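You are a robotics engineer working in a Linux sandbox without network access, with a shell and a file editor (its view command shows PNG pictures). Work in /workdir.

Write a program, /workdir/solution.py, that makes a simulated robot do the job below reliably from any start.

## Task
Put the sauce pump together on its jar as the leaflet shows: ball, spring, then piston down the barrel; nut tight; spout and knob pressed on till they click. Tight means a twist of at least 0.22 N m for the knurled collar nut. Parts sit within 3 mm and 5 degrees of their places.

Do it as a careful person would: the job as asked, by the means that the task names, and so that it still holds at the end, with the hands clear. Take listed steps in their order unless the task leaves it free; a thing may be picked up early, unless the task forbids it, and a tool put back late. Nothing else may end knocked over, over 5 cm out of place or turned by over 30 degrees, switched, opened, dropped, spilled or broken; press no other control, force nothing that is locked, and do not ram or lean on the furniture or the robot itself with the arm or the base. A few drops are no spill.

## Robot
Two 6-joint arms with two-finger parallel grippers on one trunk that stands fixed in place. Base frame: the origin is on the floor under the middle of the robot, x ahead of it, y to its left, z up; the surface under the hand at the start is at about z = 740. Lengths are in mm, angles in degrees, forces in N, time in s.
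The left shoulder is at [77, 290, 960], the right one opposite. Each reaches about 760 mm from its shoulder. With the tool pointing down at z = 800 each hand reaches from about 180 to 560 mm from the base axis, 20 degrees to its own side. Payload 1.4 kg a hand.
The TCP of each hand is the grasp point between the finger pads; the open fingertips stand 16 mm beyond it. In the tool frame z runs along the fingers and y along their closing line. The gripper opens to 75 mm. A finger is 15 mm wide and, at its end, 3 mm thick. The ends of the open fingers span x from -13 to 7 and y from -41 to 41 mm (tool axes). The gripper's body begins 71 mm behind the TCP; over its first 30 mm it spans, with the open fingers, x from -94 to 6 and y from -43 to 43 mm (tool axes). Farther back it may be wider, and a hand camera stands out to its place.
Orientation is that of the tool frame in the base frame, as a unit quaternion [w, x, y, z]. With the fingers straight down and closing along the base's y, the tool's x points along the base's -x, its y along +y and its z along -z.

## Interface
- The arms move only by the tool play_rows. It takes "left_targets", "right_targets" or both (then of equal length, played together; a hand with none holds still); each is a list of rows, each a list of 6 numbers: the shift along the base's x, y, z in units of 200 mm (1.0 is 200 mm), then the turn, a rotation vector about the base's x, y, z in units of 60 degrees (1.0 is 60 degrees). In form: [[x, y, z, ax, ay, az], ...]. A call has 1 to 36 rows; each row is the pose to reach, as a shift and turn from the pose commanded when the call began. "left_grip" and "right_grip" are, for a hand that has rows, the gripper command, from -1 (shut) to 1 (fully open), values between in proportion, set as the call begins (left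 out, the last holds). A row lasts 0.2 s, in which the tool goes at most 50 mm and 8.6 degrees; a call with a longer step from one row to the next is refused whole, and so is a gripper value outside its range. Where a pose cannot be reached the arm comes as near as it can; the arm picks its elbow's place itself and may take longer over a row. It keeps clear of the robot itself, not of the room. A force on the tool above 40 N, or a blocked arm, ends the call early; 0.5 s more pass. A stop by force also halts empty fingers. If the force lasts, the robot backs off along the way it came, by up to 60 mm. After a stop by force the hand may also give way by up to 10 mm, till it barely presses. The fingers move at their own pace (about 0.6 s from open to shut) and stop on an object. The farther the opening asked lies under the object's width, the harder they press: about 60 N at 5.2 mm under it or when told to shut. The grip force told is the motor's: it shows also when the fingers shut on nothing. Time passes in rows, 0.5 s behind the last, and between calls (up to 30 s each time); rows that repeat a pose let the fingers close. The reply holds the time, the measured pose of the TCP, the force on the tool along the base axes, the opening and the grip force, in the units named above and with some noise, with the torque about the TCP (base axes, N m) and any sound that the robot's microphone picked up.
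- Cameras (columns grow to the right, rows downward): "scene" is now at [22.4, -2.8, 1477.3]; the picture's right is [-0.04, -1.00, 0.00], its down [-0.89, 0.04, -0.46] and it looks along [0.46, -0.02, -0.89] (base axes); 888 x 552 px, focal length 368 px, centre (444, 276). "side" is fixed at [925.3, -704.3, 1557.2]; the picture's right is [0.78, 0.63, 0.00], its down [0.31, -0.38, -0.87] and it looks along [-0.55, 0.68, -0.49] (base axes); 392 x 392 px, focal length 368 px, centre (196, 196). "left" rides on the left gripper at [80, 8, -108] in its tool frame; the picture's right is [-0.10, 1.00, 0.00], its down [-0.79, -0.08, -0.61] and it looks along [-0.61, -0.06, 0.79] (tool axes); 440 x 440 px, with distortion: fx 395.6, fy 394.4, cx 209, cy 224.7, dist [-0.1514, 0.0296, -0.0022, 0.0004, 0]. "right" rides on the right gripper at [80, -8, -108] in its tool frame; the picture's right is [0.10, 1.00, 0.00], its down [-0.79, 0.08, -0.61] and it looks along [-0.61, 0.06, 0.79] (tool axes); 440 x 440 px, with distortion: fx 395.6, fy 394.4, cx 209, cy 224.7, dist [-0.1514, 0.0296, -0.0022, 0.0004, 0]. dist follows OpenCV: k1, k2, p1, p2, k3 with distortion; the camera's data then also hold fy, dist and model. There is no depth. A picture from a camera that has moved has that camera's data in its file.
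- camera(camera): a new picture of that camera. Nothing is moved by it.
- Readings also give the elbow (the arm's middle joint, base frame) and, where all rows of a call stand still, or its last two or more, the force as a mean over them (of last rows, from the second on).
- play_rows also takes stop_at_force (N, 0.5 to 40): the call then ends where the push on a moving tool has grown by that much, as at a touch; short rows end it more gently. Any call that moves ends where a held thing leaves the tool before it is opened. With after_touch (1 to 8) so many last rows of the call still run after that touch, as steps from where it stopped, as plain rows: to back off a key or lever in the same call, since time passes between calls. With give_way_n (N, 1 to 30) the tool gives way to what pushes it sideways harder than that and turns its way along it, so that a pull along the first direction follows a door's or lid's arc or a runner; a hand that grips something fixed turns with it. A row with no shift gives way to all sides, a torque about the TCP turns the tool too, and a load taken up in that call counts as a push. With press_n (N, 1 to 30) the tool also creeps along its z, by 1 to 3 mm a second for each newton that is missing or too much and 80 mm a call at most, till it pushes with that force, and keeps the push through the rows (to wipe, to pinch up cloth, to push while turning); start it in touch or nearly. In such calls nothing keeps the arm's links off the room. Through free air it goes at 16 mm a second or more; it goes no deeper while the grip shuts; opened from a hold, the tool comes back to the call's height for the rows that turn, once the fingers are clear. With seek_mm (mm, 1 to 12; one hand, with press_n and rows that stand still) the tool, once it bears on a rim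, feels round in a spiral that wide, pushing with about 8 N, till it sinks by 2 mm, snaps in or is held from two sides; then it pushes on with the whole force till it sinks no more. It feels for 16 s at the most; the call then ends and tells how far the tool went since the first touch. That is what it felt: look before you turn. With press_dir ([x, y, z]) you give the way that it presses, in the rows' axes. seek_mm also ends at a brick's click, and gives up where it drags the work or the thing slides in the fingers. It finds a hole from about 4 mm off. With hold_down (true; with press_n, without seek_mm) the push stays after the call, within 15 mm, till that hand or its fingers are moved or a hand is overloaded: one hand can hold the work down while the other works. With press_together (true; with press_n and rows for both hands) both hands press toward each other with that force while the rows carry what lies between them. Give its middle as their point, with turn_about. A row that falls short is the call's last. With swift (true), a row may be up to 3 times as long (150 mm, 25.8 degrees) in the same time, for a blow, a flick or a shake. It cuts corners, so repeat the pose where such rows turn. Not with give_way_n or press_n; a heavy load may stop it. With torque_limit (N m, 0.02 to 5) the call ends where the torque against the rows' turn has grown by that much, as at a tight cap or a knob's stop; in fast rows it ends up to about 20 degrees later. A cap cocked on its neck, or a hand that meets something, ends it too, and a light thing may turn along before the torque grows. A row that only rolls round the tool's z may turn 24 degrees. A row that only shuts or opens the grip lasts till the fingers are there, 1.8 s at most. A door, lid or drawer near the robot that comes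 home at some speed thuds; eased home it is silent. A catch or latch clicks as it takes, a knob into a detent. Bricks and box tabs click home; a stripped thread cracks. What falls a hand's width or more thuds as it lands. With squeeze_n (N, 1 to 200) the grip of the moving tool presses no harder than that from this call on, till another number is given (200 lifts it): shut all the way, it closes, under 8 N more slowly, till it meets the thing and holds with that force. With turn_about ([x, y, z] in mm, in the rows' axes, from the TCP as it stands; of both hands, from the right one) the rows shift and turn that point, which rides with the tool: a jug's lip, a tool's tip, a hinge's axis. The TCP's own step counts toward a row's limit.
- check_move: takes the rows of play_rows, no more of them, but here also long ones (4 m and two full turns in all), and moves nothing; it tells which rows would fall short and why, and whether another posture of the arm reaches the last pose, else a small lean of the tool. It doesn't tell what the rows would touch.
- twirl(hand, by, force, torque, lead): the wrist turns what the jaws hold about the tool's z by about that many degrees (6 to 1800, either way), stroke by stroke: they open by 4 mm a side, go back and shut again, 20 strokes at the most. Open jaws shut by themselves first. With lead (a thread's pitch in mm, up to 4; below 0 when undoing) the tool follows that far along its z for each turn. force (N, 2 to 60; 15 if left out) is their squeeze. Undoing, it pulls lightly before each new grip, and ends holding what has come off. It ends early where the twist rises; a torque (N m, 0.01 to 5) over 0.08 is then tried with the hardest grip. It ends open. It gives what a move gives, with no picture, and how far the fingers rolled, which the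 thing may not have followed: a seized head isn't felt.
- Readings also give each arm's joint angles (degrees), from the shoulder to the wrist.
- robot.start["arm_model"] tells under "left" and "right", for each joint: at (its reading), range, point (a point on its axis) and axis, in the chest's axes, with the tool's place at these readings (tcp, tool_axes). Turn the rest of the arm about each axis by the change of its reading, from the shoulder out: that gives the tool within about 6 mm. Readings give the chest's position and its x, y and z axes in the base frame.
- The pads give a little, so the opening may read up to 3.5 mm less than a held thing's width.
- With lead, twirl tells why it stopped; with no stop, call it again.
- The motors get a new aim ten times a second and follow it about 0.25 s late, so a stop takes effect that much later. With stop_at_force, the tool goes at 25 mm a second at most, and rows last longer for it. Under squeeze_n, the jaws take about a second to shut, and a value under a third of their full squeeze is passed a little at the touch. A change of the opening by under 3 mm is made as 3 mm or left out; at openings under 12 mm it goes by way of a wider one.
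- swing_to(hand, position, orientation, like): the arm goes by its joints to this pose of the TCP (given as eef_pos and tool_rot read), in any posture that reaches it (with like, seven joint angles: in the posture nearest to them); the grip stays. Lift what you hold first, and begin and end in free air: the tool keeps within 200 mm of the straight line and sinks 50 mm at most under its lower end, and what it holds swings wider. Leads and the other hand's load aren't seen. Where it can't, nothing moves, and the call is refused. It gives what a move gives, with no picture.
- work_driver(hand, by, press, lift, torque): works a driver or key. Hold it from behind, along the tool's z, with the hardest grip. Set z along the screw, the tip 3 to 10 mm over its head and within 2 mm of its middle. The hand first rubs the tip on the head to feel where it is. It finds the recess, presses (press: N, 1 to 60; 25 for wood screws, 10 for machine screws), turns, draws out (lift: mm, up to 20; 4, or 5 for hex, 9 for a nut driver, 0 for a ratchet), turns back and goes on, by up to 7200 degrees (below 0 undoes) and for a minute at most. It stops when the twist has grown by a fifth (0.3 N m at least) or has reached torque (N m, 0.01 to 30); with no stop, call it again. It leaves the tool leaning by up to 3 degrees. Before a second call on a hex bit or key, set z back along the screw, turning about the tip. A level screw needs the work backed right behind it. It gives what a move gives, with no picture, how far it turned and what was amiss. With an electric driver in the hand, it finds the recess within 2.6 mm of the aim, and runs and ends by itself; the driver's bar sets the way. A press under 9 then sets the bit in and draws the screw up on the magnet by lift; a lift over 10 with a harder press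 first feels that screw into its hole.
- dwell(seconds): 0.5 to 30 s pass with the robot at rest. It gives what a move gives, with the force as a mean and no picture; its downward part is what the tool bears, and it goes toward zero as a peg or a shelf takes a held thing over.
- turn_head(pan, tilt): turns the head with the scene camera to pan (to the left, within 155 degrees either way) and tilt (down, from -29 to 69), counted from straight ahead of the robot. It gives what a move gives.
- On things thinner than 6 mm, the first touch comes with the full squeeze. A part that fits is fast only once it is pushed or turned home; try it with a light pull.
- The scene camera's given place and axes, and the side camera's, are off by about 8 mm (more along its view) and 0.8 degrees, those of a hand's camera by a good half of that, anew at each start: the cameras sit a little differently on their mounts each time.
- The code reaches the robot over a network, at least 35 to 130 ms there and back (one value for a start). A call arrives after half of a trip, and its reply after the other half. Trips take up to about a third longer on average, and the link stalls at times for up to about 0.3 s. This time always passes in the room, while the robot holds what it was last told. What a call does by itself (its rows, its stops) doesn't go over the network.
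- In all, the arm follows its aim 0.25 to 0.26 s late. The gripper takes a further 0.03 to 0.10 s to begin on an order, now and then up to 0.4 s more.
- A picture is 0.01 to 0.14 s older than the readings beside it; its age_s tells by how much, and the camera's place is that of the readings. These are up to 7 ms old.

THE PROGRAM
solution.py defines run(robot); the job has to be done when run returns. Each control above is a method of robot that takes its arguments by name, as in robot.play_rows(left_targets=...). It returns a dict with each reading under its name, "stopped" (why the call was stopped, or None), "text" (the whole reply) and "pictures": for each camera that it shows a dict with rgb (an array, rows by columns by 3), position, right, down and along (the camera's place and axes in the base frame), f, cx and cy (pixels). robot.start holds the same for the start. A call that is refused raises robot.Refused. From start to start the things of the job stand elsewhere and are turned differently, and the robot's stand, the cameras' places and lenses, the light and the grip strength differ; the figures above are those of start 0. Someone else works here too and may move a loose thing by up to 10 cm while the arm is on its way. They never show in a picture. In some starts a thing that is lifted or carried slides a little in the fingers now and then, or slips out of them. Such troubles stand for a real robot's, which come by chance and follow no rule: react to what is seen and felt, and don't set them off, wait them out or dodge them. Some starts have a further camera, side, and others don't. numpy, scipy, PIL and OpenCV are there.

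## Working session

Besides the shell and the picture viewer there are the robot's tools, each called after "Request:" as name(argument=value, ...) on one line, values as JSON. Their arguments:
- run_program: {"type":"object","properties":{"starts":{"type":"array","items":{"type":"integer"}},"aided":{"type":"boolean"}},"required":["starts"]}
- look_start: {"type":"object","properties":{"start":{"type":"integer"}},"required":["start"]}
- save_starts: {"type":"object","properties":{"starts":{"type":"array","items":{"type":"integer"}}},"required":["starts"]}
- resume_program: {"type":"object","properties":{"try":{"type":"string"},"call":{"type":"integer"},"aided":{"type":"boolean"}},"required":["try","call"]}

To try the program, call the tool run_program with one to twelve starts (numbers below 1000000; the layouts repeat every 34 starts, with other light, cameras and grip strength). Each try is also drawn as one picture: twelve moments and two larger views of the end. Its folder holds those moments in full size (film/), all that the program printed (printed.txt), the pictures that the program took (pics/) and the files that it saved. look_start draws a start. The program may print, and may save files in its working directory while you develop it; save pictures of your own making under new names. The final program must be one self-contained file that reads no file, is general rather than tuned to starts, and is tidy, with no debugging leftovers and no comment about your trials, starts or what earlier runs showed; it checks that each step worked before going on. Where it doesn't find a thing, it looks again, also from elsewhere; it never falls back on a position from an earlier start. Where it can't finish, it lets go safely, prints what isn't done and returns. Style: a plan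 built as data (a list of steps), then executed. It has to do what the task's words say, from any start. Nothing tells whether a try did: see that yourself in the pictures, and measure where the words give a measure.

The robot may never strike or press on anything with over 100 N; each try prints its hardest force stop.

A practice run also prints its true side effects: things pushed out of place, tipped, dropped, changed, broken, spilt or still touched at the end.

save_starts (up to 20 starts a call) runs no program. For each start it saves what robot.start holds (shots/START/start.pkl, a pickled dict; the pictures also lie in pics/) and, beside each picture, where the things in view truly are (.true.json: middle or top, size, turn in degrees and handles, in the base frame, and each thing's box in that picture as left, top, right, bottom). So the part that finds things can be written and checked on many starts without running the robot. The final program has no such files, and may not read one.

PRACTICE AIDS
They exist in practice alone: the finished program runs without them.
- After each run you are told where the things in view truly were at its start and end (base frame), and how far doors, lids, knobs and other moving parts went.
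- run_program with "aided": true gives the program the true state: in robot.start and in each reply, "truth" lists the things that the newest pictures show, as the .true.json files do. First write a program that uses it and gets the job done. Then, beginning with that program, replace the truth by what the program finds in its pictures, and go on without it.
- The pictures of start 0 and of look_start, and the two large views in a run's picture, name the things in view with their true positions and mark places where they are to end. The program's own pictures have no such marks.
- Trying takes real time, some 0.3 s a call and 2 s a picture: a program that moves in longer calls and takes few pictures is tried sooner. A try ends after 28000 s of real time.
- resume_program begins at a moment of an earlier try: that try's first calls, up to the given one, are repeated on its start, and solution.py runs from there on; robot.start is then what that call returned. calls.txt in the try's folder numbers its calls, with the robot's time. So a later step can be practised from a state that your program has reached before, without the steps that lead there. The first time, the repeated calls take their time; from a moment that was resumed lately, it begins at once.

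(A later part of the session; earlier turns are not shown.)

```bash
cd /workdir && cat src/h_eyes.py src/h_find.py
```

```text
# ---------------------------------------------------------------- looking

# Things in the order in which they are matched: the plainest first.
TRACKED = ["jar", "lid", "board", "nut", "ring", "barrel", "bush", "spout", "piston", "knob",
           "tee", "peg", "spring", "ball", "leaflet"]


def bar(a, b, radius):
    """Corners of a square bar from a to b."""
    return carry(pose(turn_onto(UP, unit(b - a)), a), box((-radius, -radius, -radius / 2),
                                                          (radius, radius, norm(b - a) + radius / 2)))


def fit_noise(picture, shape, T):
    """What no fit can be sure of: most of all its distance, which follows from its size."""
    centre = place_of(T, shape.middle)
    along = np.r_[centre * 0.25 / min(shape.size, 80), 0, 0, 0]
    return FIT_NOISE * max(1, centre[2] / 200) ** 2 + np.outer(along, along)


class Eyes:
    """Takes pictures and matches the things in them to the estimate."""

    def __init__(self, rig, space):
        self.rig, self.space, self.belief = rig, space, rig.belief
        self.gains = {}
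        self.finger_fits = {hand: 0 for hand in BASES}

    def shoot(self, camera):
        data = self.rig.robot.camera(camera=camera)["pictures"][camera]
        picture = Picture(camera, data, self.gains.get(camera))
        self.gains[camera] = picture.gain
        if camera in BASES:
            self.belief.follow(camera, camera_pose(data) @ inverse(self.belief.nominal_mount[camera]))
            self.fit_fingers(picture)
        elif camera not in self.belief.value:
            T = camera_pose(data)
            axes = in_axes(T[:3, :3])
            self.belief.put(camera, T, axes @ spread_of(6, 12, 0.7, 0.7) @ axes.T)
        self.mask_robot(picture)
        return picture

    def fit_fingers(self, picture):
        hand = picture.camera
        if self.rig.gap(hand) > 20 and not self.space.load(hand) and self.finger_fits[hand] < 8:
            fit = self.match(picture, hand + " fingers", Fingers(self.rig.gap(hand)), ())
            self.finger_fits[hand] += fit is not None and fit.accepted

    def mask_robot(self, picture):
        into_camera = inverse(self.belief.where(picture.camera))
        for hand in BASES:
            points, _, T = self.belief.arm_at(hand, self.belief.links[hand])
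            pieces = [carry(T, piece) for piece in gripper_pieces(self.rig.gap(hand))]
            if hand == picture.camera:
                pieces = pieces[:6]
            else:
                pieces += [bar(points[k], points[k + 1], 36) for k in (1, 2, 3)]
            for piece in pieces:
                picture.block(carry(into_camera, piece), 3)
        if picture.camera not in BASES:
            picture.block(carry(into_camera, box((-50, -450, 700), (146, 450, 868))), 4)

    def hiders(self, name, camera):
        """The other things that may stand before this one, in the camera's frame."""
        into_camera = inverse(self.belief.where(camera))
        return [(SHAPES[other], into_camera @ self.belief.where(other))
                for other in self.space.things() if other not in (name, "board")]

    def match(self, picture, key, shape, others, slack=0.0):
        """Fits one thing and, if the fit is good, takes it into the estimate."""
        expected, H = self.belief.relative(key, picture.camera)
        noise = fit_noise(picture, shape, expected) + slack
        fit = fit_shape(picture, shape, expected, H @ self.belief.P @ H.T + noise, others)
        if fit is not None and fit.accepted:
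            self.belief.update(H, difference(fit.T, expected), fit.information, noise)
        return fit

    def in_sight(self, picture, name):
        """What share of a thing's outline the picture should show."""
        shape = SHAPES[name]
        T = inverse(self.belief.where(picture.camera)) @ self.belief.where(name)
        centre = place_of(T, shape.middle)
        half = picture.size / 2 / picture.focal
        if centre[2] < 30 or np.any(np.abs(centre[:2]) > 1.1 * half * centre[2] + shape.radius):
            return 0.0
        if shape.radius * picture.focal[0] / centre[2] < 4.5:
            return 0.0
        view = View(picture, shape, T, self.hiders(name, picture.camera))
        return view.share() if len(view.rows) >= 10 else 0.0

    def track(self, picture, names):
        """The fits of those of the things that the picture shows well enough."""
        fits = {}
        for name in names:
            if name in self.belief.value and self.in_sight(picture, name) > LEAST_SHARE.get(name, 0.25):
                fit = self.match(picture, name, SHAPES[name], self.hiders(name, picture.camera),
                                 LOOSE_FIT.get(name, 0.0))
                if fit is not None:
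                    fits[name] = fit
        return fits

    @staticmethod
    def sees(fits, name):
        return name in fits and fits[name].accepted

    def look(self, camera, names=TRACKED):
        return self.track(self.shoot(camera), names)

    def viewpoints(self, hand, point, near, far, radius=40.0, other_arm=None, apart=None, pitch=45.0):
        """Motor angles, best first, from which a hand's camera sees what is round a point.

        other_arm lists postures of the other arm to keep clear of; the view should
        cross the direction apart, and look down by about pitch.
        """
        belief, space = self.belief, self.space
        mount = belief.value[hand]
        turns = np.array(list(itertools.product(
            heading(point - BASES[hand]) + np.arange(-90, 91, 15), (-20, 0, 15, 30, 45, 60),
            (0, -40, 40, -80, 80), np.linspace(near, far, 5))))
        R = about(2, turns[:, 0]) @ about(1, -turns[:, 1]) @ about(2, turns[:, 2]) @ DOWN
        ray = mount[:3, :3] @ unit([0.0, -0.16, 1.0])
        T = pose(R, point - (R @ (mount[:3, 3] + turns[:, 3:] * ray)[..., None])[..., 0])
        motors, room = belief.motors_for(hand, T)
        sight = R @ ray
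        cost = ((turns[:, 3] - near) / 60 + np.abs(90 - angle_between(sight, -UP) - pitch) / 25
                + np.maximum(10 - room, 0) / 5 + np.abs(motors - belief.motors[hand]).sum(1) / 250)
        if apart is not None:
            cost += 2 * np.abs(unit(sight[:, :2]) @ unit(apart[:2])) ** 2
        order = np.argsort(cost)
        order = order[room[order] > 3]
        arms = [o for q in other_arm or [None] for o in space.arm_obstacles(OTHER[hand], q)]
        obstacles, clouds = space.obstacles(hand) + arms, gripper_clouds(OPEN) + space.load(hand)
        for some in np.array_split(order, len(order) // 40 + 1):
            some = some[space.clearance(hand, motors[some], clouds, obstacles) > 16] if len(some) else some
            for i in some:
                line = point - np.outer(np.arange(radius + 10, turns[i, 3], 8), sight[i])
                if min(shape.distance(carry(inverse(X), line)).min() for shape, X, _ in obstacles) > 9:
                    yield motors[i]


LEAST_SHARE = {"board": 0.06, "jar": 0.2, "leaflet": 0.4}
# How much less than their edges some things' fits are to be trusted.
LOOSE_FIT = {"ball": spread_of(1.5, 3, 0.1, 0.1), "spring": spread_of(0.35, 0.8, 0.5, 0.5),
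             "leaflet": spread_of(4, 4, 1, 1), "board": spread_of(0.4, 0.4, 0.1, 0.1)}


# ---------------------------------------------------------------- searching

@dataclass(frozen=True)
class Looks:
    """What tells a thing in a picture: a colour, where on it that is, and how it may have tipped."""
    colour: str
    mark: tuple
    size: float
    tilts: tuple = ()
    least_colour: float = 0.4


LOOKS = {
    "leaflet": Looks("white", (73, 0, 132), 200),
    "jar": Looks("steel", (0, 0, 70), 110, (), 0.3),
    "lid": Looks("steel", (0, 0, 12), 90, (165,)),
    "nut": Looks("black", (0, 0, 20), 45, (18, 90, 180)),
    "bush": Looks("yellow", (0, 0, 12), 32, (32, 132)),
    "barrel": Looks("white", (0, 0, 60), 40, (LYING["barrel"], 180), 0.25),
    "spout": Looks("white", (0, 0, 20), 22, (90,)),
    "knob": Looks("brown", (0, 0, 13), 28, (27, 90, 180), 0.1),
    "piston": Looks("blue", (0, 0, 8), 18, (LYING["piston"], 50, 72), 0.25),
    "spring": Looks("wire", (0, 0, 32), 24, (LYING["spring"],), 0.7),
    "ball": Looks("mirror", (0, 0, 7.5), 13),
}


def attitudes(name, tilts):
    """Orientations to try for a thing at these tilts."""
    turns = SHAPES[name].turns
    for tilt in tilts:
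        period = 360 / turns if turns else 0 if tilt % 180 == 0 else 180 if name == "spring" else 360
        for yaw in np.arange(0, period, 12 if SHAPES[name].size > 30 else 24) if period else [0.0]:
            for sense in (1, -1) if turns and tilt == 90 else (1,):
                yield about(2, yaw) @ about(0, sense * float(tilt))


class Finder:
    """Finds things that are not where they were believed to be, or not yet known."""

    def __init__(self, eyes):
        self.eyes, self.belief, self.space = eyes, eyes.belief, eyes.space

    def on_level(self, picture, uv, z):
        """Where the rays through pixels meet a level plane."""
        camera = self.belief.where(picture.camera)
        rays = picture.ray(np.asarray(uv, float)) @ camera[:3, :3].T
        return camera[:3, 3] + rays * ((z - camera[2, 3]) / np.minimum(rays[..., 2:], -0.05))

    def off_board(self, points):
        """How far points lie outside the board's outline; below 0 inside."""
        p = np.abs(carry(inverse(self.belief.where("board")), points)[..., :2])
        solid = SHAPES["board"].solids[0]
        return norm(np.maximum(p - solid.core, 0)) + np.minimum((p - solid.core).max(-1), 0) - solid.corners[1, 0]

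    def find_board(self, picture):
        green = cv2.morphologyEx(np.uint8(picture.colours["green"] > 0.5), cv2.MORPH_OPEN, disk(3))
        _, labels, stats, _ = cv2.connectedComponentsWithStats(cv2.dilate(green, disk(15)))
        if len(stats) < 2:
            return False
        v, u = np.nonzero(green * (labels == 1 + stats[1:, cv2.CC_STAT_AREA].argmax()))
        points = self.on_level(picture, np.c_[u, v], BOARD_Z)[:, :2].astype(np.float32)
        centre, sides, angle = cv2.minAreaRect(points)
        yaw = angle + 90 * (sides[0] > sides[1])
        best = (0, None)
        for turn in (0, 180):
            self.belief.put("board", pose(about(2, yaw + turn), [*centre, BOARD_Z]), spread_of(15, 0.1, 0.02, 2))
            for name, X in FIXTURES.items():
                self.belief.put(name, X, spread_of(0.2, 0.1, 0.05, 0.2), "board")
            whiteness = sum(View(picture, SHAPES[name], self.belief.relative(name, picture.camera)[0])
                            .scores(list(itertools.product(range(-6, 7, 2), repeat=2)))[1].max()
                            for name in ("ring", "peg", "tee"))
            best = max(best, (whiteness, self.belief.value["board"]), key=lambda option: option[0])
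        self.belief.value["board"] = best[1]
        if self.eyes.sees(self.eyes.track(picture, ["board", "ring", "tee", "peg"]), "board"):
            return True
        for name in ("board", *FIXTURES):
            self.belief.forget(name)
        return False

    def seeds(self, picture, name, near, count):
        """Pixels at which the thing's colour gathers and nothing known explains it."""
        looks, into_camera = LOOKS[name], inverse(self.belief.where(picture.camera))
        step = 2
        uv = np.stack(np.meshgrid(*[np.arange(0, n, step) for n in picture.size]), -1)
        ground = self.on_level(picture, uv, BOARD_Z + looks.mark[2] / 2)
        depths = carry(into_camera, ground)[..., 2]
        wanted = (self.off_board(ground) < (420 if name == "leaflet" else 260)) & (ground[..., 0] > 130)
        wanted &= picture.clear[::step, ::step] > depths
        if near is not None:
            wanted &= norm(ground[..., :2] - near[0][:2]) < near[1]
        if not wanted.any():
            return []
        depth = np.percentile(depths[wanted], 30)
        free = np.ones(picture.clear.shape, np.uint8)
        for other in self.space.things():
            if other not in (name, "board"):
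                for rim in SHAPES[other].rims:
                    points = carry(into_camera @ self.belief.where(other), rim)
                    if points[:, 2].min() > 20:
                        hull = cv2.convexHull(np.rint(picture.project(points)).astype(np.int32))
                        cv2.polylines(cv2.fillConvexPoly(free, hull, 0), [hull], True, 0, 3)
        c = picture.colours
        foreground = 1 - np.maximum(c["green"], c["wood"])
        own = picture.wire(depth)[0] if looks.colour == "wire" else c[looks.colour] + 0.15 * foreground
        width = looks.size * picture.focal[0] / depth / step
        strength = (own * free)[::step, ::step].astype(np.float32) * wanted
        peaks = cv2.GaussianBlur(strength, (0, 0), 0.35 * width) - 0.7 * cv2.GaussianBlur(strength, (0, 0), width)
        found = []
        while len(found) < count and peaks.max() > 0.03:
            v, u = np.unravel_index(peaks.argmax(), peaks.shape)
            found.append(np.array([u, v]) * step)
            cv2.circle(peaks, (int(u), int(v)), int(0.8 * width + 1), 0, -1)
        return found

    def resting(self, picture, name, R, uv):
        """The pose in which the thing, so turned, rests with its mark at the pixel."""
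        mark, low = R @ LOOKS[name].mark, R @ SHAPES[name].lowest(R)
        for floor in (BOARD_Z, TABLE_Z):
            T = pose(R, self.on_level(picture, uv, floor + mark[2] - low[2]) - mark)
            under = T[:3, 3] + (R @ SHAPES[name].middle if tilt_of(T) % 180 < 1 else low)
            if self.off_board(under[None])[0] < 0:
                break
        return T

    def candidates(self, picture, name, seeds, tilts):
        """Poses (base frame) that explain the picture near the seeds, the likeliest first."""
        shape, into_camera, found = SHAPES[name], inverse(self.belief.where(picture.camera)), []
        for uv, R in itertools.product(seeds, attitudes(name, tilts)):
            view = View(picture, shape, into_camera @ self.resting(picture, name, R, uv))
            if len(view.rows) < 10:
                continue
            reach = max(0.45 * LOOKS[name].size, 0.3 * shape.size) * picture.focal[0] / view.depth
            steps = np.unique(np.rint(np.linspace(-reach, reach, 17)))
            shifts = np.array(list(itertools.product(steps, steps)))
            edge, colour = view.scores(shifts)
            score = edge + 0.5 * colour
            found.append((score.max(), self.resting(picture, name, R, uv + shifts[score.argmax()])))
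        return [T for _, T in sorted(found, key=lambda item: -item[0])]

    def freedom(self, name, T):
        """How far from a first guess the thing may be."""
        level = tilt_of(T) % 180 < 1
        lever = moved_to(place_of(T, SHAPES[name].middle), T[:3, 3])
        slack = 3 + SHAPES[name].size / 25
        spread = spread_of(slack, 0.1, 0.05, 6) if level else spread_of(slack, 2, 8, 10)
        if not SHAPES[name].turns:
            keep = np.eye(6) - np.pad(0.95 * np.outer(T[:3, 2], T[:3, 2]), (3, 0))
            spread = keep @ spread @ keep.T
        return lever @ spread @ lever.T

    def best_fit(self, picture, name, poses):
        """(worth, fit, pose tried) for the best of the first few poses."""
        best, others = (0, None, None), self.eyes.hiders(name, picture.camera)
        into_camera = inverse(self.belief.where(picture.camera))
        axes = in_axes(into_camera[:3, :3])
        for T in poses[:5]:
            spread = axes @ self.freedom(name, T) @ axes.T + fit_noise(picture, SHAPES[name], into_camera @ T)
            fit = fit_shape(picture, SHAPES[name], into_camera @ T, spread, others)
            if fit and fit.share > 0.3 and fit.colour > LOOKS[name].least_colour:
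                worth = fit.matched + 0.25 * fit.colour + 0.1 * min(fit.share, 0.8) - 0.002 * fit.surprise
                best = max(best, (worth, fit, T), key=lambda option: option[0])
        return best

    def find(self, picture, name, near=None):
        """Searches a picture for a thing, if given near a (point, distance); tells whether it is there."""
        seeds = self.seeds(picture, name, near, 4)
        best = self.best_fit(picture, name, self.candidates(picture, name, seeds, [0]))
        if LOOKS[name].tilts and (best[1] is None or best[1].matched < 0.8):
            tipped = self.best_fit(picture, name, self.candidates(picture, name, seeds[:3], LOOKS[name].tilts))
            best = tipped if tipped[0] > best[0] + 0.03 else best
        _, fit, T = best
        note("find", name, len(seeds), fit and (round(fit.matched, 2), round(fit.colour, 2), round(fit.share, 2)))
        if fit is None or fit.matched < 0.66:
            return False
        found = self.belief.where(picture.camera) @ fit.T
        T = nudged(T, difference(found, T) * ([1, 1, 0, 0, 0, 1] if tilt_of(T) % 180 < 1 else 1))
        self.belief.put(name, T, self.freedom(name, T) + spread_of(8, 0, 0, 0))
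        self.eyes.track(picture, [name])
        return True
```

```bash
cd /workdir && cat src/i_grasp.py src/j_hands.py
```

```text
# ---------------------------------------------------------------- grasps

@dataclass(frozen=True)
class Hold:
    """Where the pads may bear on a part (heights in its frame), and how hard."""
    width: float
    low: float
    high: float
    squeeze: float
    cost: float = 0.0

    @property
    def opening(self):
        return min(self.width + 22, OPEN)


HOLDS = {
    "lid": [Hold(42.6, 14, 32, 60)],
    "barrel": [Hold(42, 100, 110, 45), Hold(32, 55, 85, 40, 2.0)],
    "ball": [Hold(15, 7.5, 7.5, 10)],
    "spring": [Hold(23, 42, 64, 18)],
    "piston": [Hold(12, 60, 84, 45)],
    "bush": [Hold(21, 12, 23, 40), Hold(41, 6.5, 11.2, 30, 1.0)],
    "nut": [Hold(55.8, 6, 31, 40)],
    "spout": [Hold(26, 10, 30, 60), Hold(9.6, 30.5, 39, 60, 0.8)],
    "knob": [Hold(35.8, 1, 14.5, 60)],
}
LEANS = (0, 10, 20, 28, 35, 42, 52, 64, 76, 88, -15, -30, -45, -58, -72, -88)
# The edges of a finger's pad in the tool frame: x * a + z * b stays under c.
PAD_EDGES = np.array([(0, 1, 16), (1, 0, 5.2), (-0.79, 0.61, 16.9), (0, -1, 14)])
SPINS = np.arange(0.0, 360, 12)
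APPROACH = np.array([0.0, 12, 26, 40])


@dataclass(frozen=True)
class Grasp:
    hold: Hold
    T: np.ndarray  # the tool's pose in the part's frame
    cost: float
    hand: str = None


@dataclass(frozen=True)
class Seat:
    """Where a part is to be put, in the frame of its holder."""
    holder: str
    T: np.ndarray
    mouth: float = 0.0        # how far above its seat the part first meets it
    spins: tuple = None       # the turns about its axis that will do; None for any
    least_drop: float = 0.0   # how far above its seat the fingers have to let go


@functools.lru_cache(None)
def grasps(name):
    """For each lean of the tool some grasps, from shallow to firm, cheapest first."""
    found = []
    spots = np.array(list(itertools.product(np.arange(-12, 6.0), [0], np.arange(-2, 24.0))))
    for hold, lean in itertools.product(HOLDS[name], LEANS):
        R, length = about(1, -float(lean)) @ DOWN, max(hold.high - hold.low, 8)
        T = pose(R, (hold.low + hold.high) / 2 * UP - spots @ R.T)
        on_pad = carry(inverse(T), np.outer(np.linspace(hold.low, hold.high, 25), UP))
        inside = np.min(PAD_EDGES[:, 2] - on_pad[..., ::2] @ PAD_EDGES[:, :2].T, -1)
        firmness = ramp(inside, 0.5, 4.5).mean(1) * length
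        lowest = carry(T, [(5.2, 0, 16), (-9, 0, 16)])[..., 2].min(1)
        order = np.argsort(-lowest - 0.3 * firmness)
        chosen = {order[np.argmax(firmness[order] >= level)] for level in (3.5, 5, 7, 10, 14)}
        for i in chosen:
            own = cloud_clearance(gripper_clouds(hold.width + 4), T[i:i + 1], [(SHAPES[name], pose(), 0.0)])
            if firmness[i] >= 3.5 and own[0] > 1.4:
                cost = hold.cost + (lean / 35) ** 2 + 0.5 * (lean < 0) + 11 / firmness[i] - 11 / min(length, 14)
                found.append(Grasp(hold, T[i], cost))
    return sorted(found, key=lambda grasp: grasp.cost)


def spun(T, spins, G):
    return T @ pose(about(2, np.asarray(spins, float))) @ G


class Planner:
    """Chooses the hand and the grasp with which a part can be both taken and put."""

    def __init__(self, space):
        self.space, self.belief = space, space.belief

    def seat_pose(self, seat):
        return self.belief.frame(seat.holder) @ seat.T

    def reach_cost(self, hand, tools, heights):
        """Grows as the joints near their ends and as the wrist twists."""
        motors, rooms = zip(*[self.belief.motors_for(hand, shifted(tools, h * UP)) for h in heights])
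        room = np.min(rooms, 0)
        twist = np.abs(motors[0][:, 4:]) @ [1 / 120, 1 / 300]
        return np.where(room > 2, np.maximum(14 - room, 0) ** 2 / 70 + twist, np.inf)

    def clearances(self, hand, tools, heights, gap, obstacles):
        clouds = gripper_clouds(gap)
        return np.min([self.space.clearance(hand, self.belief.motors_for(hand, shifted(tools, h * UP))[0],
                                            clouds, obstacles) for h in heights], 0)

    def pick_costs(self, name, T, hand, hold, tools):
        cost, own = self.reach_cost(hand, tools, APPROACH[[0, -1]]), [(SHAPES[name], T, 0.0)]
        some = np.flatnonzero(cost < np.inf)
        if len(some) and SHAPES[name].turns:
            cost[some[cloud_clearance(gripper_clouds(hold.width + 4), tools[some], own) < 1.3]] = np.inf
            some = np.flatnonzero(cost < np.inf)
        if len(some):
            gaps = self.clearances(hand, tools[some], APPROACH[:3], hold.opening,
                                   self.space.obstacles(without=(name,)) + own)
            cost[some] += np.where(gaps > 1.2, np.maximum(5 - gaps, 0) ** 2 / 12, np.inf)
        return cost

    def put_costs(self, name, hand, hold, tools, seat):
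        """Costs, and the heights above the seat at which the fingers have to let go."""
        cost = self.reach_cost(hand, tools, (seat.least_drop, seat.mouth + 14))
        obstacles = self.space.obstacles(without=(name,))
        drops = np.full(len(tools), np.inf)
        for drop in seat.least_drop + np.array([0.0, 1.5, 3, 5, 8, 12]):
            some = np.flatnonzero((cost < np.inf) & (drops == np.inf))
            for spare in (0, 12):
                if len(some):
                    some = some[self.clearances(hand, tools[some], [drop], hold.width + spare, obstacles) > 1]
            drops[some] = drop
        return cost + (drops - seat.least_drop) / 3, drops

    def best_put(self, name, grasp, seat):
        """(cost, turn about the seat's axis, height at which to let go) for a grasp."""
        spins = SPINS if seat.spins is None else np.array(seat.spins, float)
        tools = spun(self.seat_pose(seat), spins, grasp.T)
        cost, drops = self.put_costs(name, grasp.hand, grasp.hold, tools, seat)
        return cost.min(), spins[cost.argmin()], drops[cost.argmin()]

    def best_turn(self, name, T, grasp, seat, limit):
        """The grasp turned about the part's axis in the best way, if that costs less than limit."""
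        hand, hold = grasp.hand, grasp.hold
        spins = SPINS + (heading(T[2, :3]) if tilt_of(T) > 8 else 0.0)
        spins = spins[grasp.cost + self.reach_cost(hand, spun(T, spins, grasp.T), APPROACH[[0, -1]]) < limit]
        if len(spins) == 0:
            return None
        if seat.spins is None:
            cost = np.full(len(spins), grasp.cost + self.best_put(name, grasp, seat)[0])
        else:
            tools = [spun(self.seat_pose(seat), spins + spin, grasp.T) for spin in seat.spins]
            cost = grasp.cost + np.min([self.put_costs(name, hand, hold, t, seat)[0] for t in tools], 0)
        spins, cost = spins[cost < limit], cost[cost < limit]
        if len(spins) == 0:
            return None
        cost = cost + self.pick_costs(name, T, hand, hold, spun(T, spins, grasp.T))
        best = cost.argmin()
        return Grasp(hold, spun(pose(), spins[best], grasp.T), cost[best], hand) if cost[best] < limit else None

    def choose(self, name, T, seat, limit=16.0):
        """The best grasp for taking a part from the pose T to a seat, or None."""
        best = None
        for grasp, hand in itertools.product(grasps(name), BASES):
            if grasp.cost + 0.2 >= limit:
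                break
            turned = self.best_turn(name, T, replace(grasp, hand=hand), seat, limit)
            if turned:
                best, limit = turned, turned.cost
        return best

    def free_spots(self, name, seat, count):
        """Places on the board with room round them, best those near the seat and both arms."""
        grid = itertools.product(np.arange(-120, 121, 20), np.arange(-380, 381, 20), [0])
        spots = carry(self.belief.where("board"), list(grid))
        room = np.min([shape.distance(carry(inverse(X), spots + z * UP))
                       for shape, X, _ in self.space.obstacles(without=(name, "board"))[1:] for z in (10, 60)], 0)
        room = np.minimum(room, spots[:, 0] - 190) - SHAPES[name].radius
        ends = [self.belief.where(name)[:3, 3], self.seat_pose(seat)[:3, 3]]
        bases = [min(BASES.values(), key=lambda base: norm(base - end)) for end in ends]
        cost = sum(np.square((norm((spots - base)[:, :2]) - 370) / 70) for base in bases)
        cost = np.where(room > 12, cost + np.square(np.maximum(75 - room, 0) / 25), np.inf)
        chosen = []
        while len(chosen) < count and cost.min() < np.inf:
            chosen.append(spots[cost.argmin()])
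            cost[norm(spots - chosen[-1]) < 70] = np.inf
        return chosen

    def stopovers(self, name, seat):
        """Poses in which a part may be set down on its way: upright first, then as it lies."""
        T, spots = self.belief.where(name), self.free_spots(name, seat, 4)
        for spot in spots:
            for yaw in np.arange(0.0, 360 / SHAPES[name].turns, 60) if SHAPES[name].turns else [0.0]:
                yield Seat(None, pose(about(2, yaw), spot), spins=(0,) if SHAPES[name].turns else None)
        if name in LYING and tilt_of(T) > 60:
            for spot, yaw in itertools.product(spots[:2], np.arange(0.0, 360, 45)):
                R = about(2, yaw) @ about(1, LYING[name])
                low = SHAPES[name].lowest(R) @ R[2]
                middle = R @ SHAPES[name].middle
                yield Seat(None, pose(R, spot - [middle[0], middle[1], low - 0.3]))

    def next_move(self, name, seat):
        """(grasp, seat) for a part's next move: to its seat if that goes well, else to a stopover."""
        T = self.belief.where(name)
        direct = self.choose(name, T, seat)
        best, limit = (direct, seat), direct.cost - 2.5 if direct else 24.0
        for stop in self.stopovers(name, seat) if limit > 3 and name != "ball" else ():
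            first = self.choose(name, T, stop, limit - 1)
            second = first and self.choose(name, stop.T, seat, limit - first.cost)
            if second:
                best, limit = (first, stop), first.cost + second.cost - 1
                if second.cost < 4.5:
                    break
        if best[0] is None:
            raise Failed(f"no grasp takes the {name} to its place")
        return best


# ---------------------------------------------------------------- handling

def parked(hand):
    turn = about(2, 68.0 if hand == "left" else -68.0)
    return solve(hand, pose(turn @ DOWN, BASES[hand] + turn @ [290, 0, 40]))[0]


class Hands:
    """Takes parts and puts them, by eye."""

    def __init__(self, robot):
        self.rig = Rig(robot)
        self.belief, self.space = self.rig.belief, Space(self.rig)
        self.eyes, self.planner = Eyes(self.rig, self.space), Planner(self.space)

    def park(self, hand):
        self.space.travel(hand, parked(hand))

    def reach(self, hand, tools):
        """Travels to the first tool pose, with the other arm out of the way of them all."""
        motors, other = self.belief.motors_for(hand, np.array(tools))[0], OTHER[hand]
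        clouds = gripper_clouds(OPEN) + self.space.load(hand)
        if (self.space.clearance(hand, motors, clouds, self.space.arm_obstacles(other)).min() < 15
                or self.space.route(hand, motors[0]) is None):
            self.park(other)
        self.space.travel(hand, motors[0])

    def watch(self, hand, point, tools):
        """Brings the other hand to where it sees the point while this one works; None if it cannot."""
        other = OTHER[hand]
        postures = list(self.belief.motors_for(hand, np.array(tools))[0])
        sight = tools[0][:3, :3] @ self.belief.value[hand][:3, 2]
        goals = self.eyes.viewpoints(other, point, 170, 330, 40, postures, apart=sight, pitch=32)
        return other if self.go_to_any(other, goals) else None

    def go_to_any(self, hand, goals):
        for goal in itertools.islice(goals, 0, 16, 4):
            try:
                self.space.travel(hand, goal)
                return True
            except NoWay:
                continue
        return False

    def pick(self, name, grasp):
        rig, belief, hand, hold = self.rig, self.belief, grasp.hand, grasp.hold

        def tool_at(height):
            return shifted(belief.where(name) @ grasp.T, height * UP)

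        self.reach(hand, [tool_at(APPROACH[-1]), tool_at(0)])
        rig.set_gap(hand, hold.opening, 200)
        self.eyes.look(hand)
        rig.go(hand, rig.line(hand, tool_at(16)), 20)
        self.eyes.look(hand)
        rig.settle(hand, tool_at(0), 0.8)
        note("at grasp", name, difference(belief.tool(hand), tool_at(0)))
        rig.set_gap(hand, 0, hold.squeeze)
        note("gap", rig.gap(hand), rig.reply[hand + "_finger_force"], rig.reply["stopped"])
        tool = belief.tool(hand)
        T = inverse(tool) @ belief.where(name)
        grip = place_of(T, (hold.low + hold.high) / 2 * UP)
        R = turn_onto(T[:3, 2], unit(T[:3, 2] * [1, 0, 1])) @ T[:3, :3]
        T = pose(R, grip * [1, 0, 1] - R @ UP * (hold.low + hold.high) / 2)
        belief.put(name, T, np.diag(np.square([0.5, 0.2, 0.5, 0.5, 0.5, 0.5])), hand)
        rig.go(hand, rig.line(hand, shifted(tool, APPROACH[-1] * UP)), 14)
        self.loosen_grip(name, hold)
        self.eyes.look(hand)
        note("in hand", difference(belief.value[name], T), rig.gap(hand))

    def loosen_grip(self, name, hold):
        """Allows for a held part having slid and swung between the pads."""
        T = self.belief.value[name]
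        lever = moved_to(place_of(T, (hold.low + hold.high) / 2 * UP), T[:3, 3])
        spin = np.r_[0, 0, 0, T[:3, 2]] * 1.5
        self.belief.loosen(name, lever @ np.diag(np.square([1.2, 0.1, 1.2, 0.3, 2.5, 0.3])) @ lever.T
                           + np.outer(spin, spin))

    def height_over(self, name, seat):
        return (inverse(self.planner.seat_pose(seat)) @ self.belief.where(name))[2, 3]

    def insert(self, name, grasp, seat):
        rig, belief, hand, hold = self.rig, self.belief, grasp.hand, grasp.hold
        cost, spin, drop = self.planner.best_put(name, replace(grasp, T=inverse(belief.value[name])), seat)
        if np.isinf(cost):
            raise Failed(f"the {name} cannot be put as it is held")

        def tool_at(height):
            return spun(self.planner.seat_pose(seat) @ pose(p=height * UP), spin, inverse(belief.value[name]))

        self.reach(hand, [tool_at(seat.mouth + 14), tool_at(drop)])
        self.loosen_grip(name, hold)
        mouth = place_of(self.planner.seat_pose(seat), seat.mouth * UP)
        cameras = [hand, self.watch(hand, mouth + 8 * UP, [tool_at(seat.mouth + 14), tool_at(drop)])]
        cameras = [camera for camera in cameras if camera]

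        def entry(depth):
            """Motor angles that bring the part so deep into the mouth by the shoulder alone."""
            motors = belief.motors_for(hand, tool_at(seat.mouth))[0]
            return motors + np.array([0, depth / RAD / (norm((mouth - BASES[hand])[:2]) - SHOULDER[0]), 0, 0, 0, 0])

        for k in range(3):
            for camera in cameras:
                self.eyes.look(camera)
            target = belief.arm_at(hand, entry(-5))[2]
            miss = difference(belief.tool(hand) @ belief.value[name], target @ belief.value[name])
            note("miss", miss, self.off(name, seat))
            if norm(miss[:2]) < 0.5 and abs(miss[2]) < 1.5:
                break
            rig.settle(hand, target, 0.5, belief.value[name][:3, 3])
        note("before entry", self.off(name, seat), "drop", drop)
        depth = min(9, seat.mouth - drop + 2)
        aim = rig.commanded(hand)
        rig.play(hand, [aim + t * (entry(depth) - entry(-5)) for t in (0.25, 0.5, 0.75, 1, 1)])
        note("entry", self.off(name, seat), rig.force(hand))
        if seat.mouth - drop > 9:
            rig.go(hand, rig.line(hand, tool_at(drop - 2)), 8)
            note("down", self.off(name, seat), rig.force(hand))
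        return cameras, tool_at

    def off(self, name, seat):
        X = inverse(self.planner.seat_pose(seat)) @ self.belief.where(name)
        return np.r_[X[:3, 3], X[:2, 2] / RAD, heading(X[:3, 0])]

    def release(self, name, grasp, seat):
        rig, belief, hand = self.rig, self.belief, grasp.hand
        X = inverse(self.planner.seat_pose(seat)) @ belief.where(name)
        spin = heading(X[:3, 0])
        rig.set_gap(hand, grasp.hold.width + 14, 200)
        belief.put(name, seat.T @ pose(about(2, spin)), spread_of(1, 2.5, 1, 1.5), seat.holder)
        rig.rise(hand, 22)
```

```bash
cd /workdir && for f in lib world hooks x1 e1 e2 e3 smoke findtest; do echo "#### $f"; cat dev/$f.py; done; cat tr.py
```

```text
#### lib
import glob,pickle,sys,time
sys.path.insert(0,'/workdir')
_src=''.join(open(f).read() for f in sorted(glob.glob('/workdir/src/*.py')))
open('/tmp/all_src.py','w').write(_src)
exec(compile(_src,'/tmp/all_src.py','exec'))
from tr import truth
from montage import mont
np.set_printoptions(precision=2,suppress=True,linewidth=170)
def tpose(n,t):
    """pose of an upright thing from truth"""
    c=np.array(t['centre'],float); y=t['yaw']
    if n=='spout':
        R=about(2,y-90.); return pose(R,[*(c-R@[42,0,0])[:2],760])
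    if n=='board': return pose(about(2,y+90.),[c[0],c[1],750])
    if n=='leaflet':
        R=about(2,y+90.); return pose(R,[*(c-R@[95,0,0])[:2],740])
    return pose(about(2,y-90. if n in('jar','lid') else 0.),[c[0],c[1],t['foot_top_z'][0]])
def overlay(pic,items,scale=3,crop=None,gamma=.75):
    im=cv2.resize((255*(pic.rgb/255)**gamma).astype(np.uint8),None,fx=scale,fy=scale,interpolation=cv2.INTER_CUBIC)
    b=cv2.resize((pic.clear<9e3).astype(np.uint8),None,fx=scale,fy=scale,interpolation=cv2.INTER_NEAREST); im[(b>0)&(cv2.erode(b,np.ones((3,3)))==0)]=(0,255,255)
    for view,col in items:
        if len(view.rows)==0: continue
        P_,uv,_=view.lines(view.T)
        for u in uv[pic.shows(uv,P_[:,2])]: cv2.circle(im,tuple(np.rint((u+.5)*scale-.5).astype(int).tolist()),1,col,-1)
    if crop is not None:
        (u,v),r=crop; im=cv2.getRectSubPix(im,(int(2*r*scale),)*2,((u+.5)*scale,(v+.5)*scale))
    return im if pic.camera=='scene' else np.ascontiguousarray(im[::-1,::-1])
#### world
# offline world from truth (upright things only unless tilted poses are given)
class FakeRobot:
    class Refused(Exception): pass
    def __init__(s,i): s.start=pickle.load(open(f'/workdir/shots/{i}/start.pkl','rb'))
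    def check_move(s,**k): return {'text':'every row is in reach'}
def fill(b,T,noise=0):
    b.place('board',tpose('board',T['board']),spread_of(1,.05,.01,.5))
    B=b.where('board')
    for n,X in FIXTURES.items(): b.put(n,X,spread_of(.2,.1,.05,.2),'board')
    for n in T:
        if n in KEPT: b.put(n,KEPT[n][1],spread_of(.3,.3,1,2),KEPT[n][0])
        elif n in SHAPES and n!='board': b.place(n,tpose(n,T[n]),spread_of(2,.1,.05,2) if n!='leaflet' else spread_of(8,1,1,2))
SEATS={'lid':Seat('jar',pose(p=[0,0,112]),8,(0,180)),'barrel':Seat('lid',pose(p=[0,0,-68]),100),'ball':Seat('barrel',pose(p=[0,0,4]),106,None,104),
 'spring':Seat('barrel',pose(p=[0,0,12]),98,None,56),'piston':Seat('barrel',pose(p=[0,0,76]),34),'bush':Seat('barrel',pose(p=[0,0,103.5]),59.5),
 'nut':Seat('lid',pose(p=[0,0,19.7]),75,None,5),'spout':Seat('piston',pose(p=[0,0,73]),14,(0,)),'knob':Seat('spout',pose(p=[0,0,30]),9)}
#### hooks

# ---- dev hooks
import time,pickle
np.set_printoptions(precision=1,suppress=True,linewidth=200)
SH={'sauce pump jar':'jar','pump lid':'lid','pump barrel':'barrel','steel valve ball':'ball','pump spring':'spring','pump piston':'piston','yellow guide bush':'bush','knurled collar nut':'nut','pump spout':'spout','brown pump knob':'knob','green pump board':'board','sauce pump leaflet':'leaflet'}
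LOG=open('log.txt','w'); TRUTH={}; NPIC=[0]; NCALL=[0]
def note(*a):
    print('[%d]'%NCALL[0],*[round(float(x),2) if isinstance(x,(float,np.floating)) else x for x in a],file=LOG,flush=True)
class Spy:
    def __init__(s,robot): s.r=robot; s.start=robot.start; s.Refused=robot.Refused; s.see(robot.start)
    def see(s,r):
        for t in r.get('truth') or []: TRUTH[SH.get(t['name'],t['name'])]=t
    def __getattr__(s,n):
        def f(**k):
            r=getattr(s.r,n)(**k); s.see(r); NCALL[0]+=1
            if n=='check_move' and 'fall short' in r['text']: note('CHECK',r['text'][:260].replace('\n',' '))
            if n not in('camera','check_move'):
                if r.get('stopped') or n!='play_rows' or any(x in k for x in('press_n','torque_limit','seek_mm')) or 'out of reach' in r['text'] or 'sound' in r['text'] or 'hear' in r['text']:
                    note('REPLY',n,r.get('stopped'),' | '.join(l for l in r['text'].split('\n') if not l.startswith(('left_','right_','chest','head','time_s','stops so','left joints','right joints')))[:400])
            return r
        return f
def draw(pic,b,fits):
    im=cv2.resize((255*(pic.rgb/255)**.75).astype(np.uint8),None,fx=2,fy=2,interpolation=cv2.INTER_CUBIC)
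    m=cv2.resize((pic.clear<9e3).astype(np.uint8),None,fx=2,fy=2,interpolation=cv2.INTER_NEAREST); im[(m>0)&(cv2.erode(m,np.ones((3,3)))==0)]=(0,255,255)
    for n,f in fits.items():
        if n not in b.value: continue
        v=View(pic,SHAPES[n],b.relative(n,pic.camera)[0],EYES[0].hiders(n,pic.camera))
        if len(v.rows)==0: continue
        P_,uv,_=v.lines(v.T)
        for u in uv[pic.shows(uv,P_[:,2])]: cv2.circle(im,tuple(np.rint((u+.5)*2-.5).astype(int).tolist()),1,(255,0,255) if f.accepted else (255,0,0),-1)
    if pic.camera!='scene': im=np.ascontiguousarray(im[::-1,::-1])
    cv2.imwrite('o%03d_%s.jpg'%(NPIC[0],pic.camera),im[...,::-1])
EYES=[None]
_track=Eyes.track
def track(s,pic,names,*a,**k):
    fits=_track(s,pic,names,*a,**k); EYES[0]=s; NPIC[0]+=1
    note('pic',NPIC[0],pic.camera,' '.join('%s%s %.2f/%.1f/%.0f'%('' if f.accepted else '!',n,f.matched,f.colour,f.surprise) for n,f in fits.items()))
    draw(pic,s.belief,fits); return fits
Eyes.track=track
def tpose(n,t):
    c=np.array(t['centre'],float); y=t['yaw']
    if n=='spout':
        R=about(2,y-90.); return pose(R,[*(c-R@[42,0,0])[:2],760])
    if n=='board': return pose(about(2,y+90.),[c[0],c[1],750])
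    if n=='leaflet':
        R=about(2,y+90.); return pose(R,[*(c-R@[95,0,0])[:2],740])
    return pose(about(2,y-90. if n in('jar','lid') else 0.),[c[0],c[1],t['foot_top_z'][0]])
def tell(b,names):
    for n in names:
        if n in TRUTH: t=TRUTH[n]; T=b.where(n); note('TRUTH',n,t['centre'],t['foot_top_z'],'yaw',t['yaw'],'tilt',t.get('tilt'),'belief',place_of(T,SHAPES[n].middle),T[2,3],heading(T[:3,0])+90,tilt_of(T))

def checkpoint(H,tag,**more):
    pickle.dump((H.belief.__dict__,H.rig.aim,H.rig.reply,H.eyes.gains,H.eyes.finger_fits,more),open('cp_%d.pkl'%NCALL[0],'wb')); note('CHECKPOINT',tag)
def restore(robot):
    f=open('/workdir/dev/resume.txt').read().strip(); NCALL[0]=int(f.split('cp_')[1][:-4])
    real=robot.start; spy=Spy(robot); spy.start=pickle.load(open('/workdir/shots/%d/start.pkl'%(int(f.split('start')[1].split('/')[0])%34),'rb'))
    H=Hands(spy); d,aim,reply,gains,ff,more=pickle.load(open(f,'rb'))
    H.belief.__dict__.update(d); H.rig.aim=aim; H.rig.reply=reply; H.eyes.gains=gains; H.eyes.finger_fits=ff
    return H,more
#### x1
SEATS={'lid':Seat('jar',pose(p=[0,0,112]),8,(0,180)),'barrel':Seat('lid',pose(p=[0,0,-68]),100),'ball':Seat('barrel',pose(p=[0,0,3.5]),106.5,None,104),
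 'spring':Seat('barrel',pose(p=[0,0,24]),86,None,44),'piston':Seat('barrel',pose(p=[0,0,88]),22),'bush':Seat('barrel',pose(p=[0,0,103.8]),71),
 'nut':Seat('lid',pose(p=[0,0,29.5]),77.5),'spout':Seat('piston',pose(p=[0,0,73]),14,(0,)),'knob':Seat('spout',pose(p=[0,0,30]),9)}
def begin(robot):
    H=Hands(Spy(robot)); b=H.belief
    for h in BASES: H.rig.go(h,[parked(h)])
    H.eyes.shoot('scene'); T=TRUTH
    b.place('board',tpose('board',T['board']),spread_of(1,.05,.01,.5))
    for n,X in FIXTURES.items(): b.put(n,X,spread_of(.2,.1,.05,.2),'board')
    for n in T:
        if n in KEPT: b.put(n,KEPT[n][1],spread_of(.3,.3,1,2),KEPT[n][0])
        elif n in SHAPES and n!='board': b.place(n,tpose(n,T[n]),spread_of(2,.1,.05,2) if n!='leaflet' else spread_of(8,1,1,2))
    H.eyes.look('scene')
    for h in BASES:
        for n,pitch in (('jar',40),('ring' if h=='left' else 'stand',60)):
            H.go_to_any(h,H.eyes.viewpoints(h,place_of(b.where(n),SHAPES[n].middle),260,380,SHAPES[n].radius,pitch=pitch)); H.eyes.look(h)
        note(h,b.value[h,'offset'],b.value[h,'base'])
        H.park(h)
    return H
def do(H,n,release=True):
    b=H.belief
    for k in range(3):
        g,seat=H.planner.next_move(n,SEATS[n])
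        note('==',n,g.hand,g.cost,'lean',angle_between(g.T[:3,2],-UP),'w',g.hold.width,'to',seat.holder)
        H.pick(n,g); cams,tool_at=H.insert(n,g,seat)
        if seat.holder and not release: return g,cams,tool_at
        H.release(n,g,seat)
        for c in cams: H.eyes.look(c)
        tell(b,[n,'jar'])
        if seat.holder: return
#### e1
def run(robot):
    H=begin(robot)
    for n in ('lid','barrel','ball','spring','piston','bush','nut'): do(H,n); checkpoint(H,n)
#### e2
def run(robot):
    H,_=restore(robot); b=H.belief; rig=H.rig; h='left'
    az=heading(b.where('nut')[:3,3]-BASES[h]); c=b.where('nut')[:3,3].copy()
    def at(z,a=0): return pose(about(2,az+float(a))@DOWN,c+z*UP)
    H.reach(h,[at(60,75),at(28,75)]); rig.set_gap(h,75,200)
    o=H.watch(h,at(0)[:3,3],[at(28,a) for a in (0,75,-75,40,-40)])
    H.eyes.look(h)
    def st(tag):
        T=b.tool(h); note(tag,T[:3,3]-c,'yaw %.1f'%wrap(heading(-T[:3,0])-az),'M',np.array(rig.reply[h+'_moment'])*100,'F',rig.force(h),rig.gap(h),rig.reply[h+'_finger_force'])
    z=28; total=0
    for k in range(11):
        rig.settle(h,at(z,75),.8); rig.set_gap(h,0,18)
        ms=[]
        for a in (50,25,0,-25,-50,-75):
            z-=25/120
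            rig.go(h,rig.line(h,at(z-.5,a)),42,hold=2); ms.append('%.0f/%.1f'%(rig.reply[h+'_moment'][2]*100,wrap(heading(-b.tool(h)[:3,0])-az)-a)); total+=25
            if rig.reply[h+'_moment'][2]>.16: rig.robot.camera(camera=o); ms.append('nut %s jar %s'%(TRUTH['nut']['yaw'],TRUTH['jar']['yaw']))
            if abs(TRUTH['jar']['yaw']+17)>6 or rig.reply[h+'_moment'][2]>.5: break
        note(total,ms,rig.gap(h),rig.reply[h+'_finger_force'])
        rig.set_gap(h,75,200)
        rig.robot.camera(camera=o); tell(b,['nut','jar'])
        if a!=-75: break
        rig.go(h,b.motors_for(h,np.array([at(z,a) for a in(-50,-25,0,25,50,75)]))[0],42)
    checkpoint(H,'end')
#### e3
KP=np.array([80,80,80,10,10,10.])
def run(robot):
    H,_=restore(robot); b=H.belief; rig=H.rig; data=[]
    P=b.where('piston'); R=inverse(P)[:3,:3]@b.where('jar')[:3,:3]
    SEATS['spout']=Seat('piston',pose(about(2,heading(R[:,0])),[0,0,73]),14,(0,))
    for n,parent in (('spout','piston'),('knob','spout')):
        g,cams,tool_at=do(H,n,False); h=g.hand; seat=SEATS[n]
        q0=b.motors_for(h,tool_at(H.height_over(n,seat)))[0]
        pts,axes,T=b.arm_at(h,q0); c=b.where(n)[:3,3]+14*UP
        arm=np.cross(axes,(c-pts)/1000)@(-UP)
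        for F in (4,8,12,16,20,24,28,32):
            q=q0+arm*F/KP/RAD
            rig.go(h,[q],10,hold=2); txt=rig.reply['text']
            p_,a_,T_=chain(h,b.motors[h]); J=np.c_[np.cross(a_,(T_[:3,3]-p_)/1000),a_]
            tau=-J@np.r_[rig.force(h),rig.reply[h+'_moment']]
            rig.robot.camera(camera=cams[-1])
            note(F,H.off(n,seat),rig.force(h),'tau',tau,'lag',q-b.motors[h],[(m,TRUTH[m]['foot_top_z']) for m in(n,parent)])
            if 'click' in txt or rig.force(h)[2]>33: break
        rig.go(h,[q0],10,hold=2); rig.robot.camera(camera=cams[-1])
        note('back',H.off(n,seat),rig.force(h),rig.gap(h),[(m,TRUTH[m]['foot_top_z']) for m in(n,parent)])
        H.release(n,g,seat)
        for c in cams: H.eyes.look(c)
        tell(b,[n,parent]); H.park(h)
#### smoke
# kinematic stand-in for the robot: catches crashes only.  usage: smoke.py START
import sys,os,pickle,json,glob,runpy,numpy as np,time
from scipy.spatial.transform import Rotation as Ro
os.makedirs('/tmp/smoke',exist_ok=True); os.chdir('/tmp/smoke')
M=runpy.run_path('/workdir/solution.py'); i=int(sys.argv[1])
class R:
    class Refused(Exception): pass
    def __init__(s):
        s.start=pickle.load(open(f'/workdir/shots/{i}/start.pkl','rb')); s.r={k:v for k,v in s.start.items() if k!='pictures'}
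        s.start['truth']=[t for f in glob.glob(f'/workdir/shots/{i}/pics/*.true.json') for t in json.load(open(f))['things']]
        s.T={h:M['reading_pose'](s.start,h) for h in('left','right')}
        s.m={h:M['inverse'](s.T[h])@M['camera_pose'](s.start['pictures'][h]) for h in s.T}; s.n=0
    def rep(s):
        for h,T in s.T.items():
            q=Ro.from_matrix(T[:3,:3]).as_quat(); s.r[h+'_eef_pos']=T[:3,3].tolist(); s.r[h+'_tool_rot']=[q[3],*q[:3]]
        return {**s.r,'stopped':None,'text':'','pictures':{}}
    def play_rows(s,**k):
        for h in s.T:
            if h+'_targets' in k:
                rows=np.array(k[h+'_targets'])*np.r_[[200]*3,[60]*3]; assert 1<=len(rows)<=36
                Ts=np.array([s.T[h]]+[M['nudged'](s.T[h],r) for r in rows]); d=M['difference'](Ts[1:],Ts[:-1])
                assert M['norm'](d[:,:3]).max()<50 and M['norm'](d[:,3:]).max()<8.6,d
                s.T[h]=Ts[-1]; s.n+=len(rows)+2.5
                if h+'_grip' in k: s.r[h+'_finger_gap']=(k[h+'_grip']+1)*37.5
        return s.rep()
    def check_move(s,**k): return {'text':'every row is in reach'}
    def camera(s,camera):
        d=dict(s.start['pictures'][camera]); d['rgb']=np.full_like(d['rgb'],100)
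        if camera in s.T:
            C=s.T[camera]@s.m[camera]; d.update(position=C[:3,3],right=C[:3,0],down=C[:3,1],along=C[:3,2])
        return {'pictures':{camera:d},'text':''}
    def __getattr__(s,n): return lambda **k: s.rep()
M['Eyes'].match=lambda *a,**k: None
r=R(); t=time.time(); M['run'](r); print('ok sim',r.n*.2,'real',time.time()-t)
#### findtest
exec(open('dev/lib.py').read()); exec(open('dev/world.py').read())
LAST={}
def note(*a):
    if a[0]=='find': LAST[a[1]]=a[3]
class FR(FakeRobot):
    def camera(s,camera): return {'pictures':{camera:s.start['pictures'][camera]}}
for i in map(int,sys.argv[1:]):
    t0=time.time()
    rig=Rig(FR(i)); b=rig.belief; sp=Space(rig); ey=Eyes(rig,sp); fi=Finder(ey); T=truth(i); msg=[]
    pic=ey.shoot('scene')
    if not fi.find_board(pic): print(i,'NO BOARD'); continue
    if 'board' in T: d=difference(b.where('board'),tpose('board',T['board'])); off=d[:3]; msg.append('board %.0f %.0f %.1f'%(d[0],d[1],d[5]))
    else: off=np.zeros(3)
    for n,(f,X) in KEPT.items(): b.put(n,X,spread_of(.3,.3,1,2),f)
    for n in LOOKS:
        if n in KEPT: continue
        ok=fi.find(pic,n)
        if n not in T: msg.append(n+'?'+('found' if ok else '')); continue
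        t=T[n]
        if not ok:
            uv=pic.project(carry(inverse(b.where('scene')),[t['centre']]))[0]
            msg.append('%s MISSING%s(t%d) %s'%(n,'' if pic.shows(uv,600) else '-hid',t.get('tilt',0),LAST[n])); continue
        X=b.where(n); c=place_of(X,SHAPES[n].middle if n!='leaflet' else [95,0,133]); e=norm(c-t['centre']-off); dt=tilt_of(X)-t.get('tilt',0)
        dy=wrap((heading(X[:3,0])-heading(tpose(n,t)[:3,0]))*SHAPES[n].turns)/max(SHAPES[n].turns,1)
        if e>(9 if n!='leaflet' else 22) or abs(dt)>8 or abs(dy)>5: msg.append('%s BAD %.0fmm tilt %.0f/%d yaw %.0f %s'%(n,e,tilt_of(X),t.get('tilt',0),dy,LAST[n]))
    print(i,'%.0fs'%(time.time()-t0),' | '.join(msg),flush=True)
    cv2.imwrite('v/f%d.png'%i,overlay(pic,[(View(pic,SHAPES[n],b.relative(n,'scene')[0]),(255,0,255)) for n in sp.things()],2)[...,::-1])
import json,pickle,glob
import numpy as np
SH={'sauce pump jar':'jar','pump lid':'lid','pump barrel':'barrel','steel valve ball':'ball','pump spring':'spring','pump piston':'piston','yellow guide bush':'bush','knurled collar nut':'nut','pump spout':'spout','brown pump knob':'knob','green pump board':'board','sauce pump leaflet':'leaflet'}
def truth(i):
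    T={}
    for f in glob.glob(f'/workdir/shots/{i}/pics/*.true.json'):
        for t in json.load(open(f))['things']: T[SH.get(t['name'],t['name'])]=t
    return T
```

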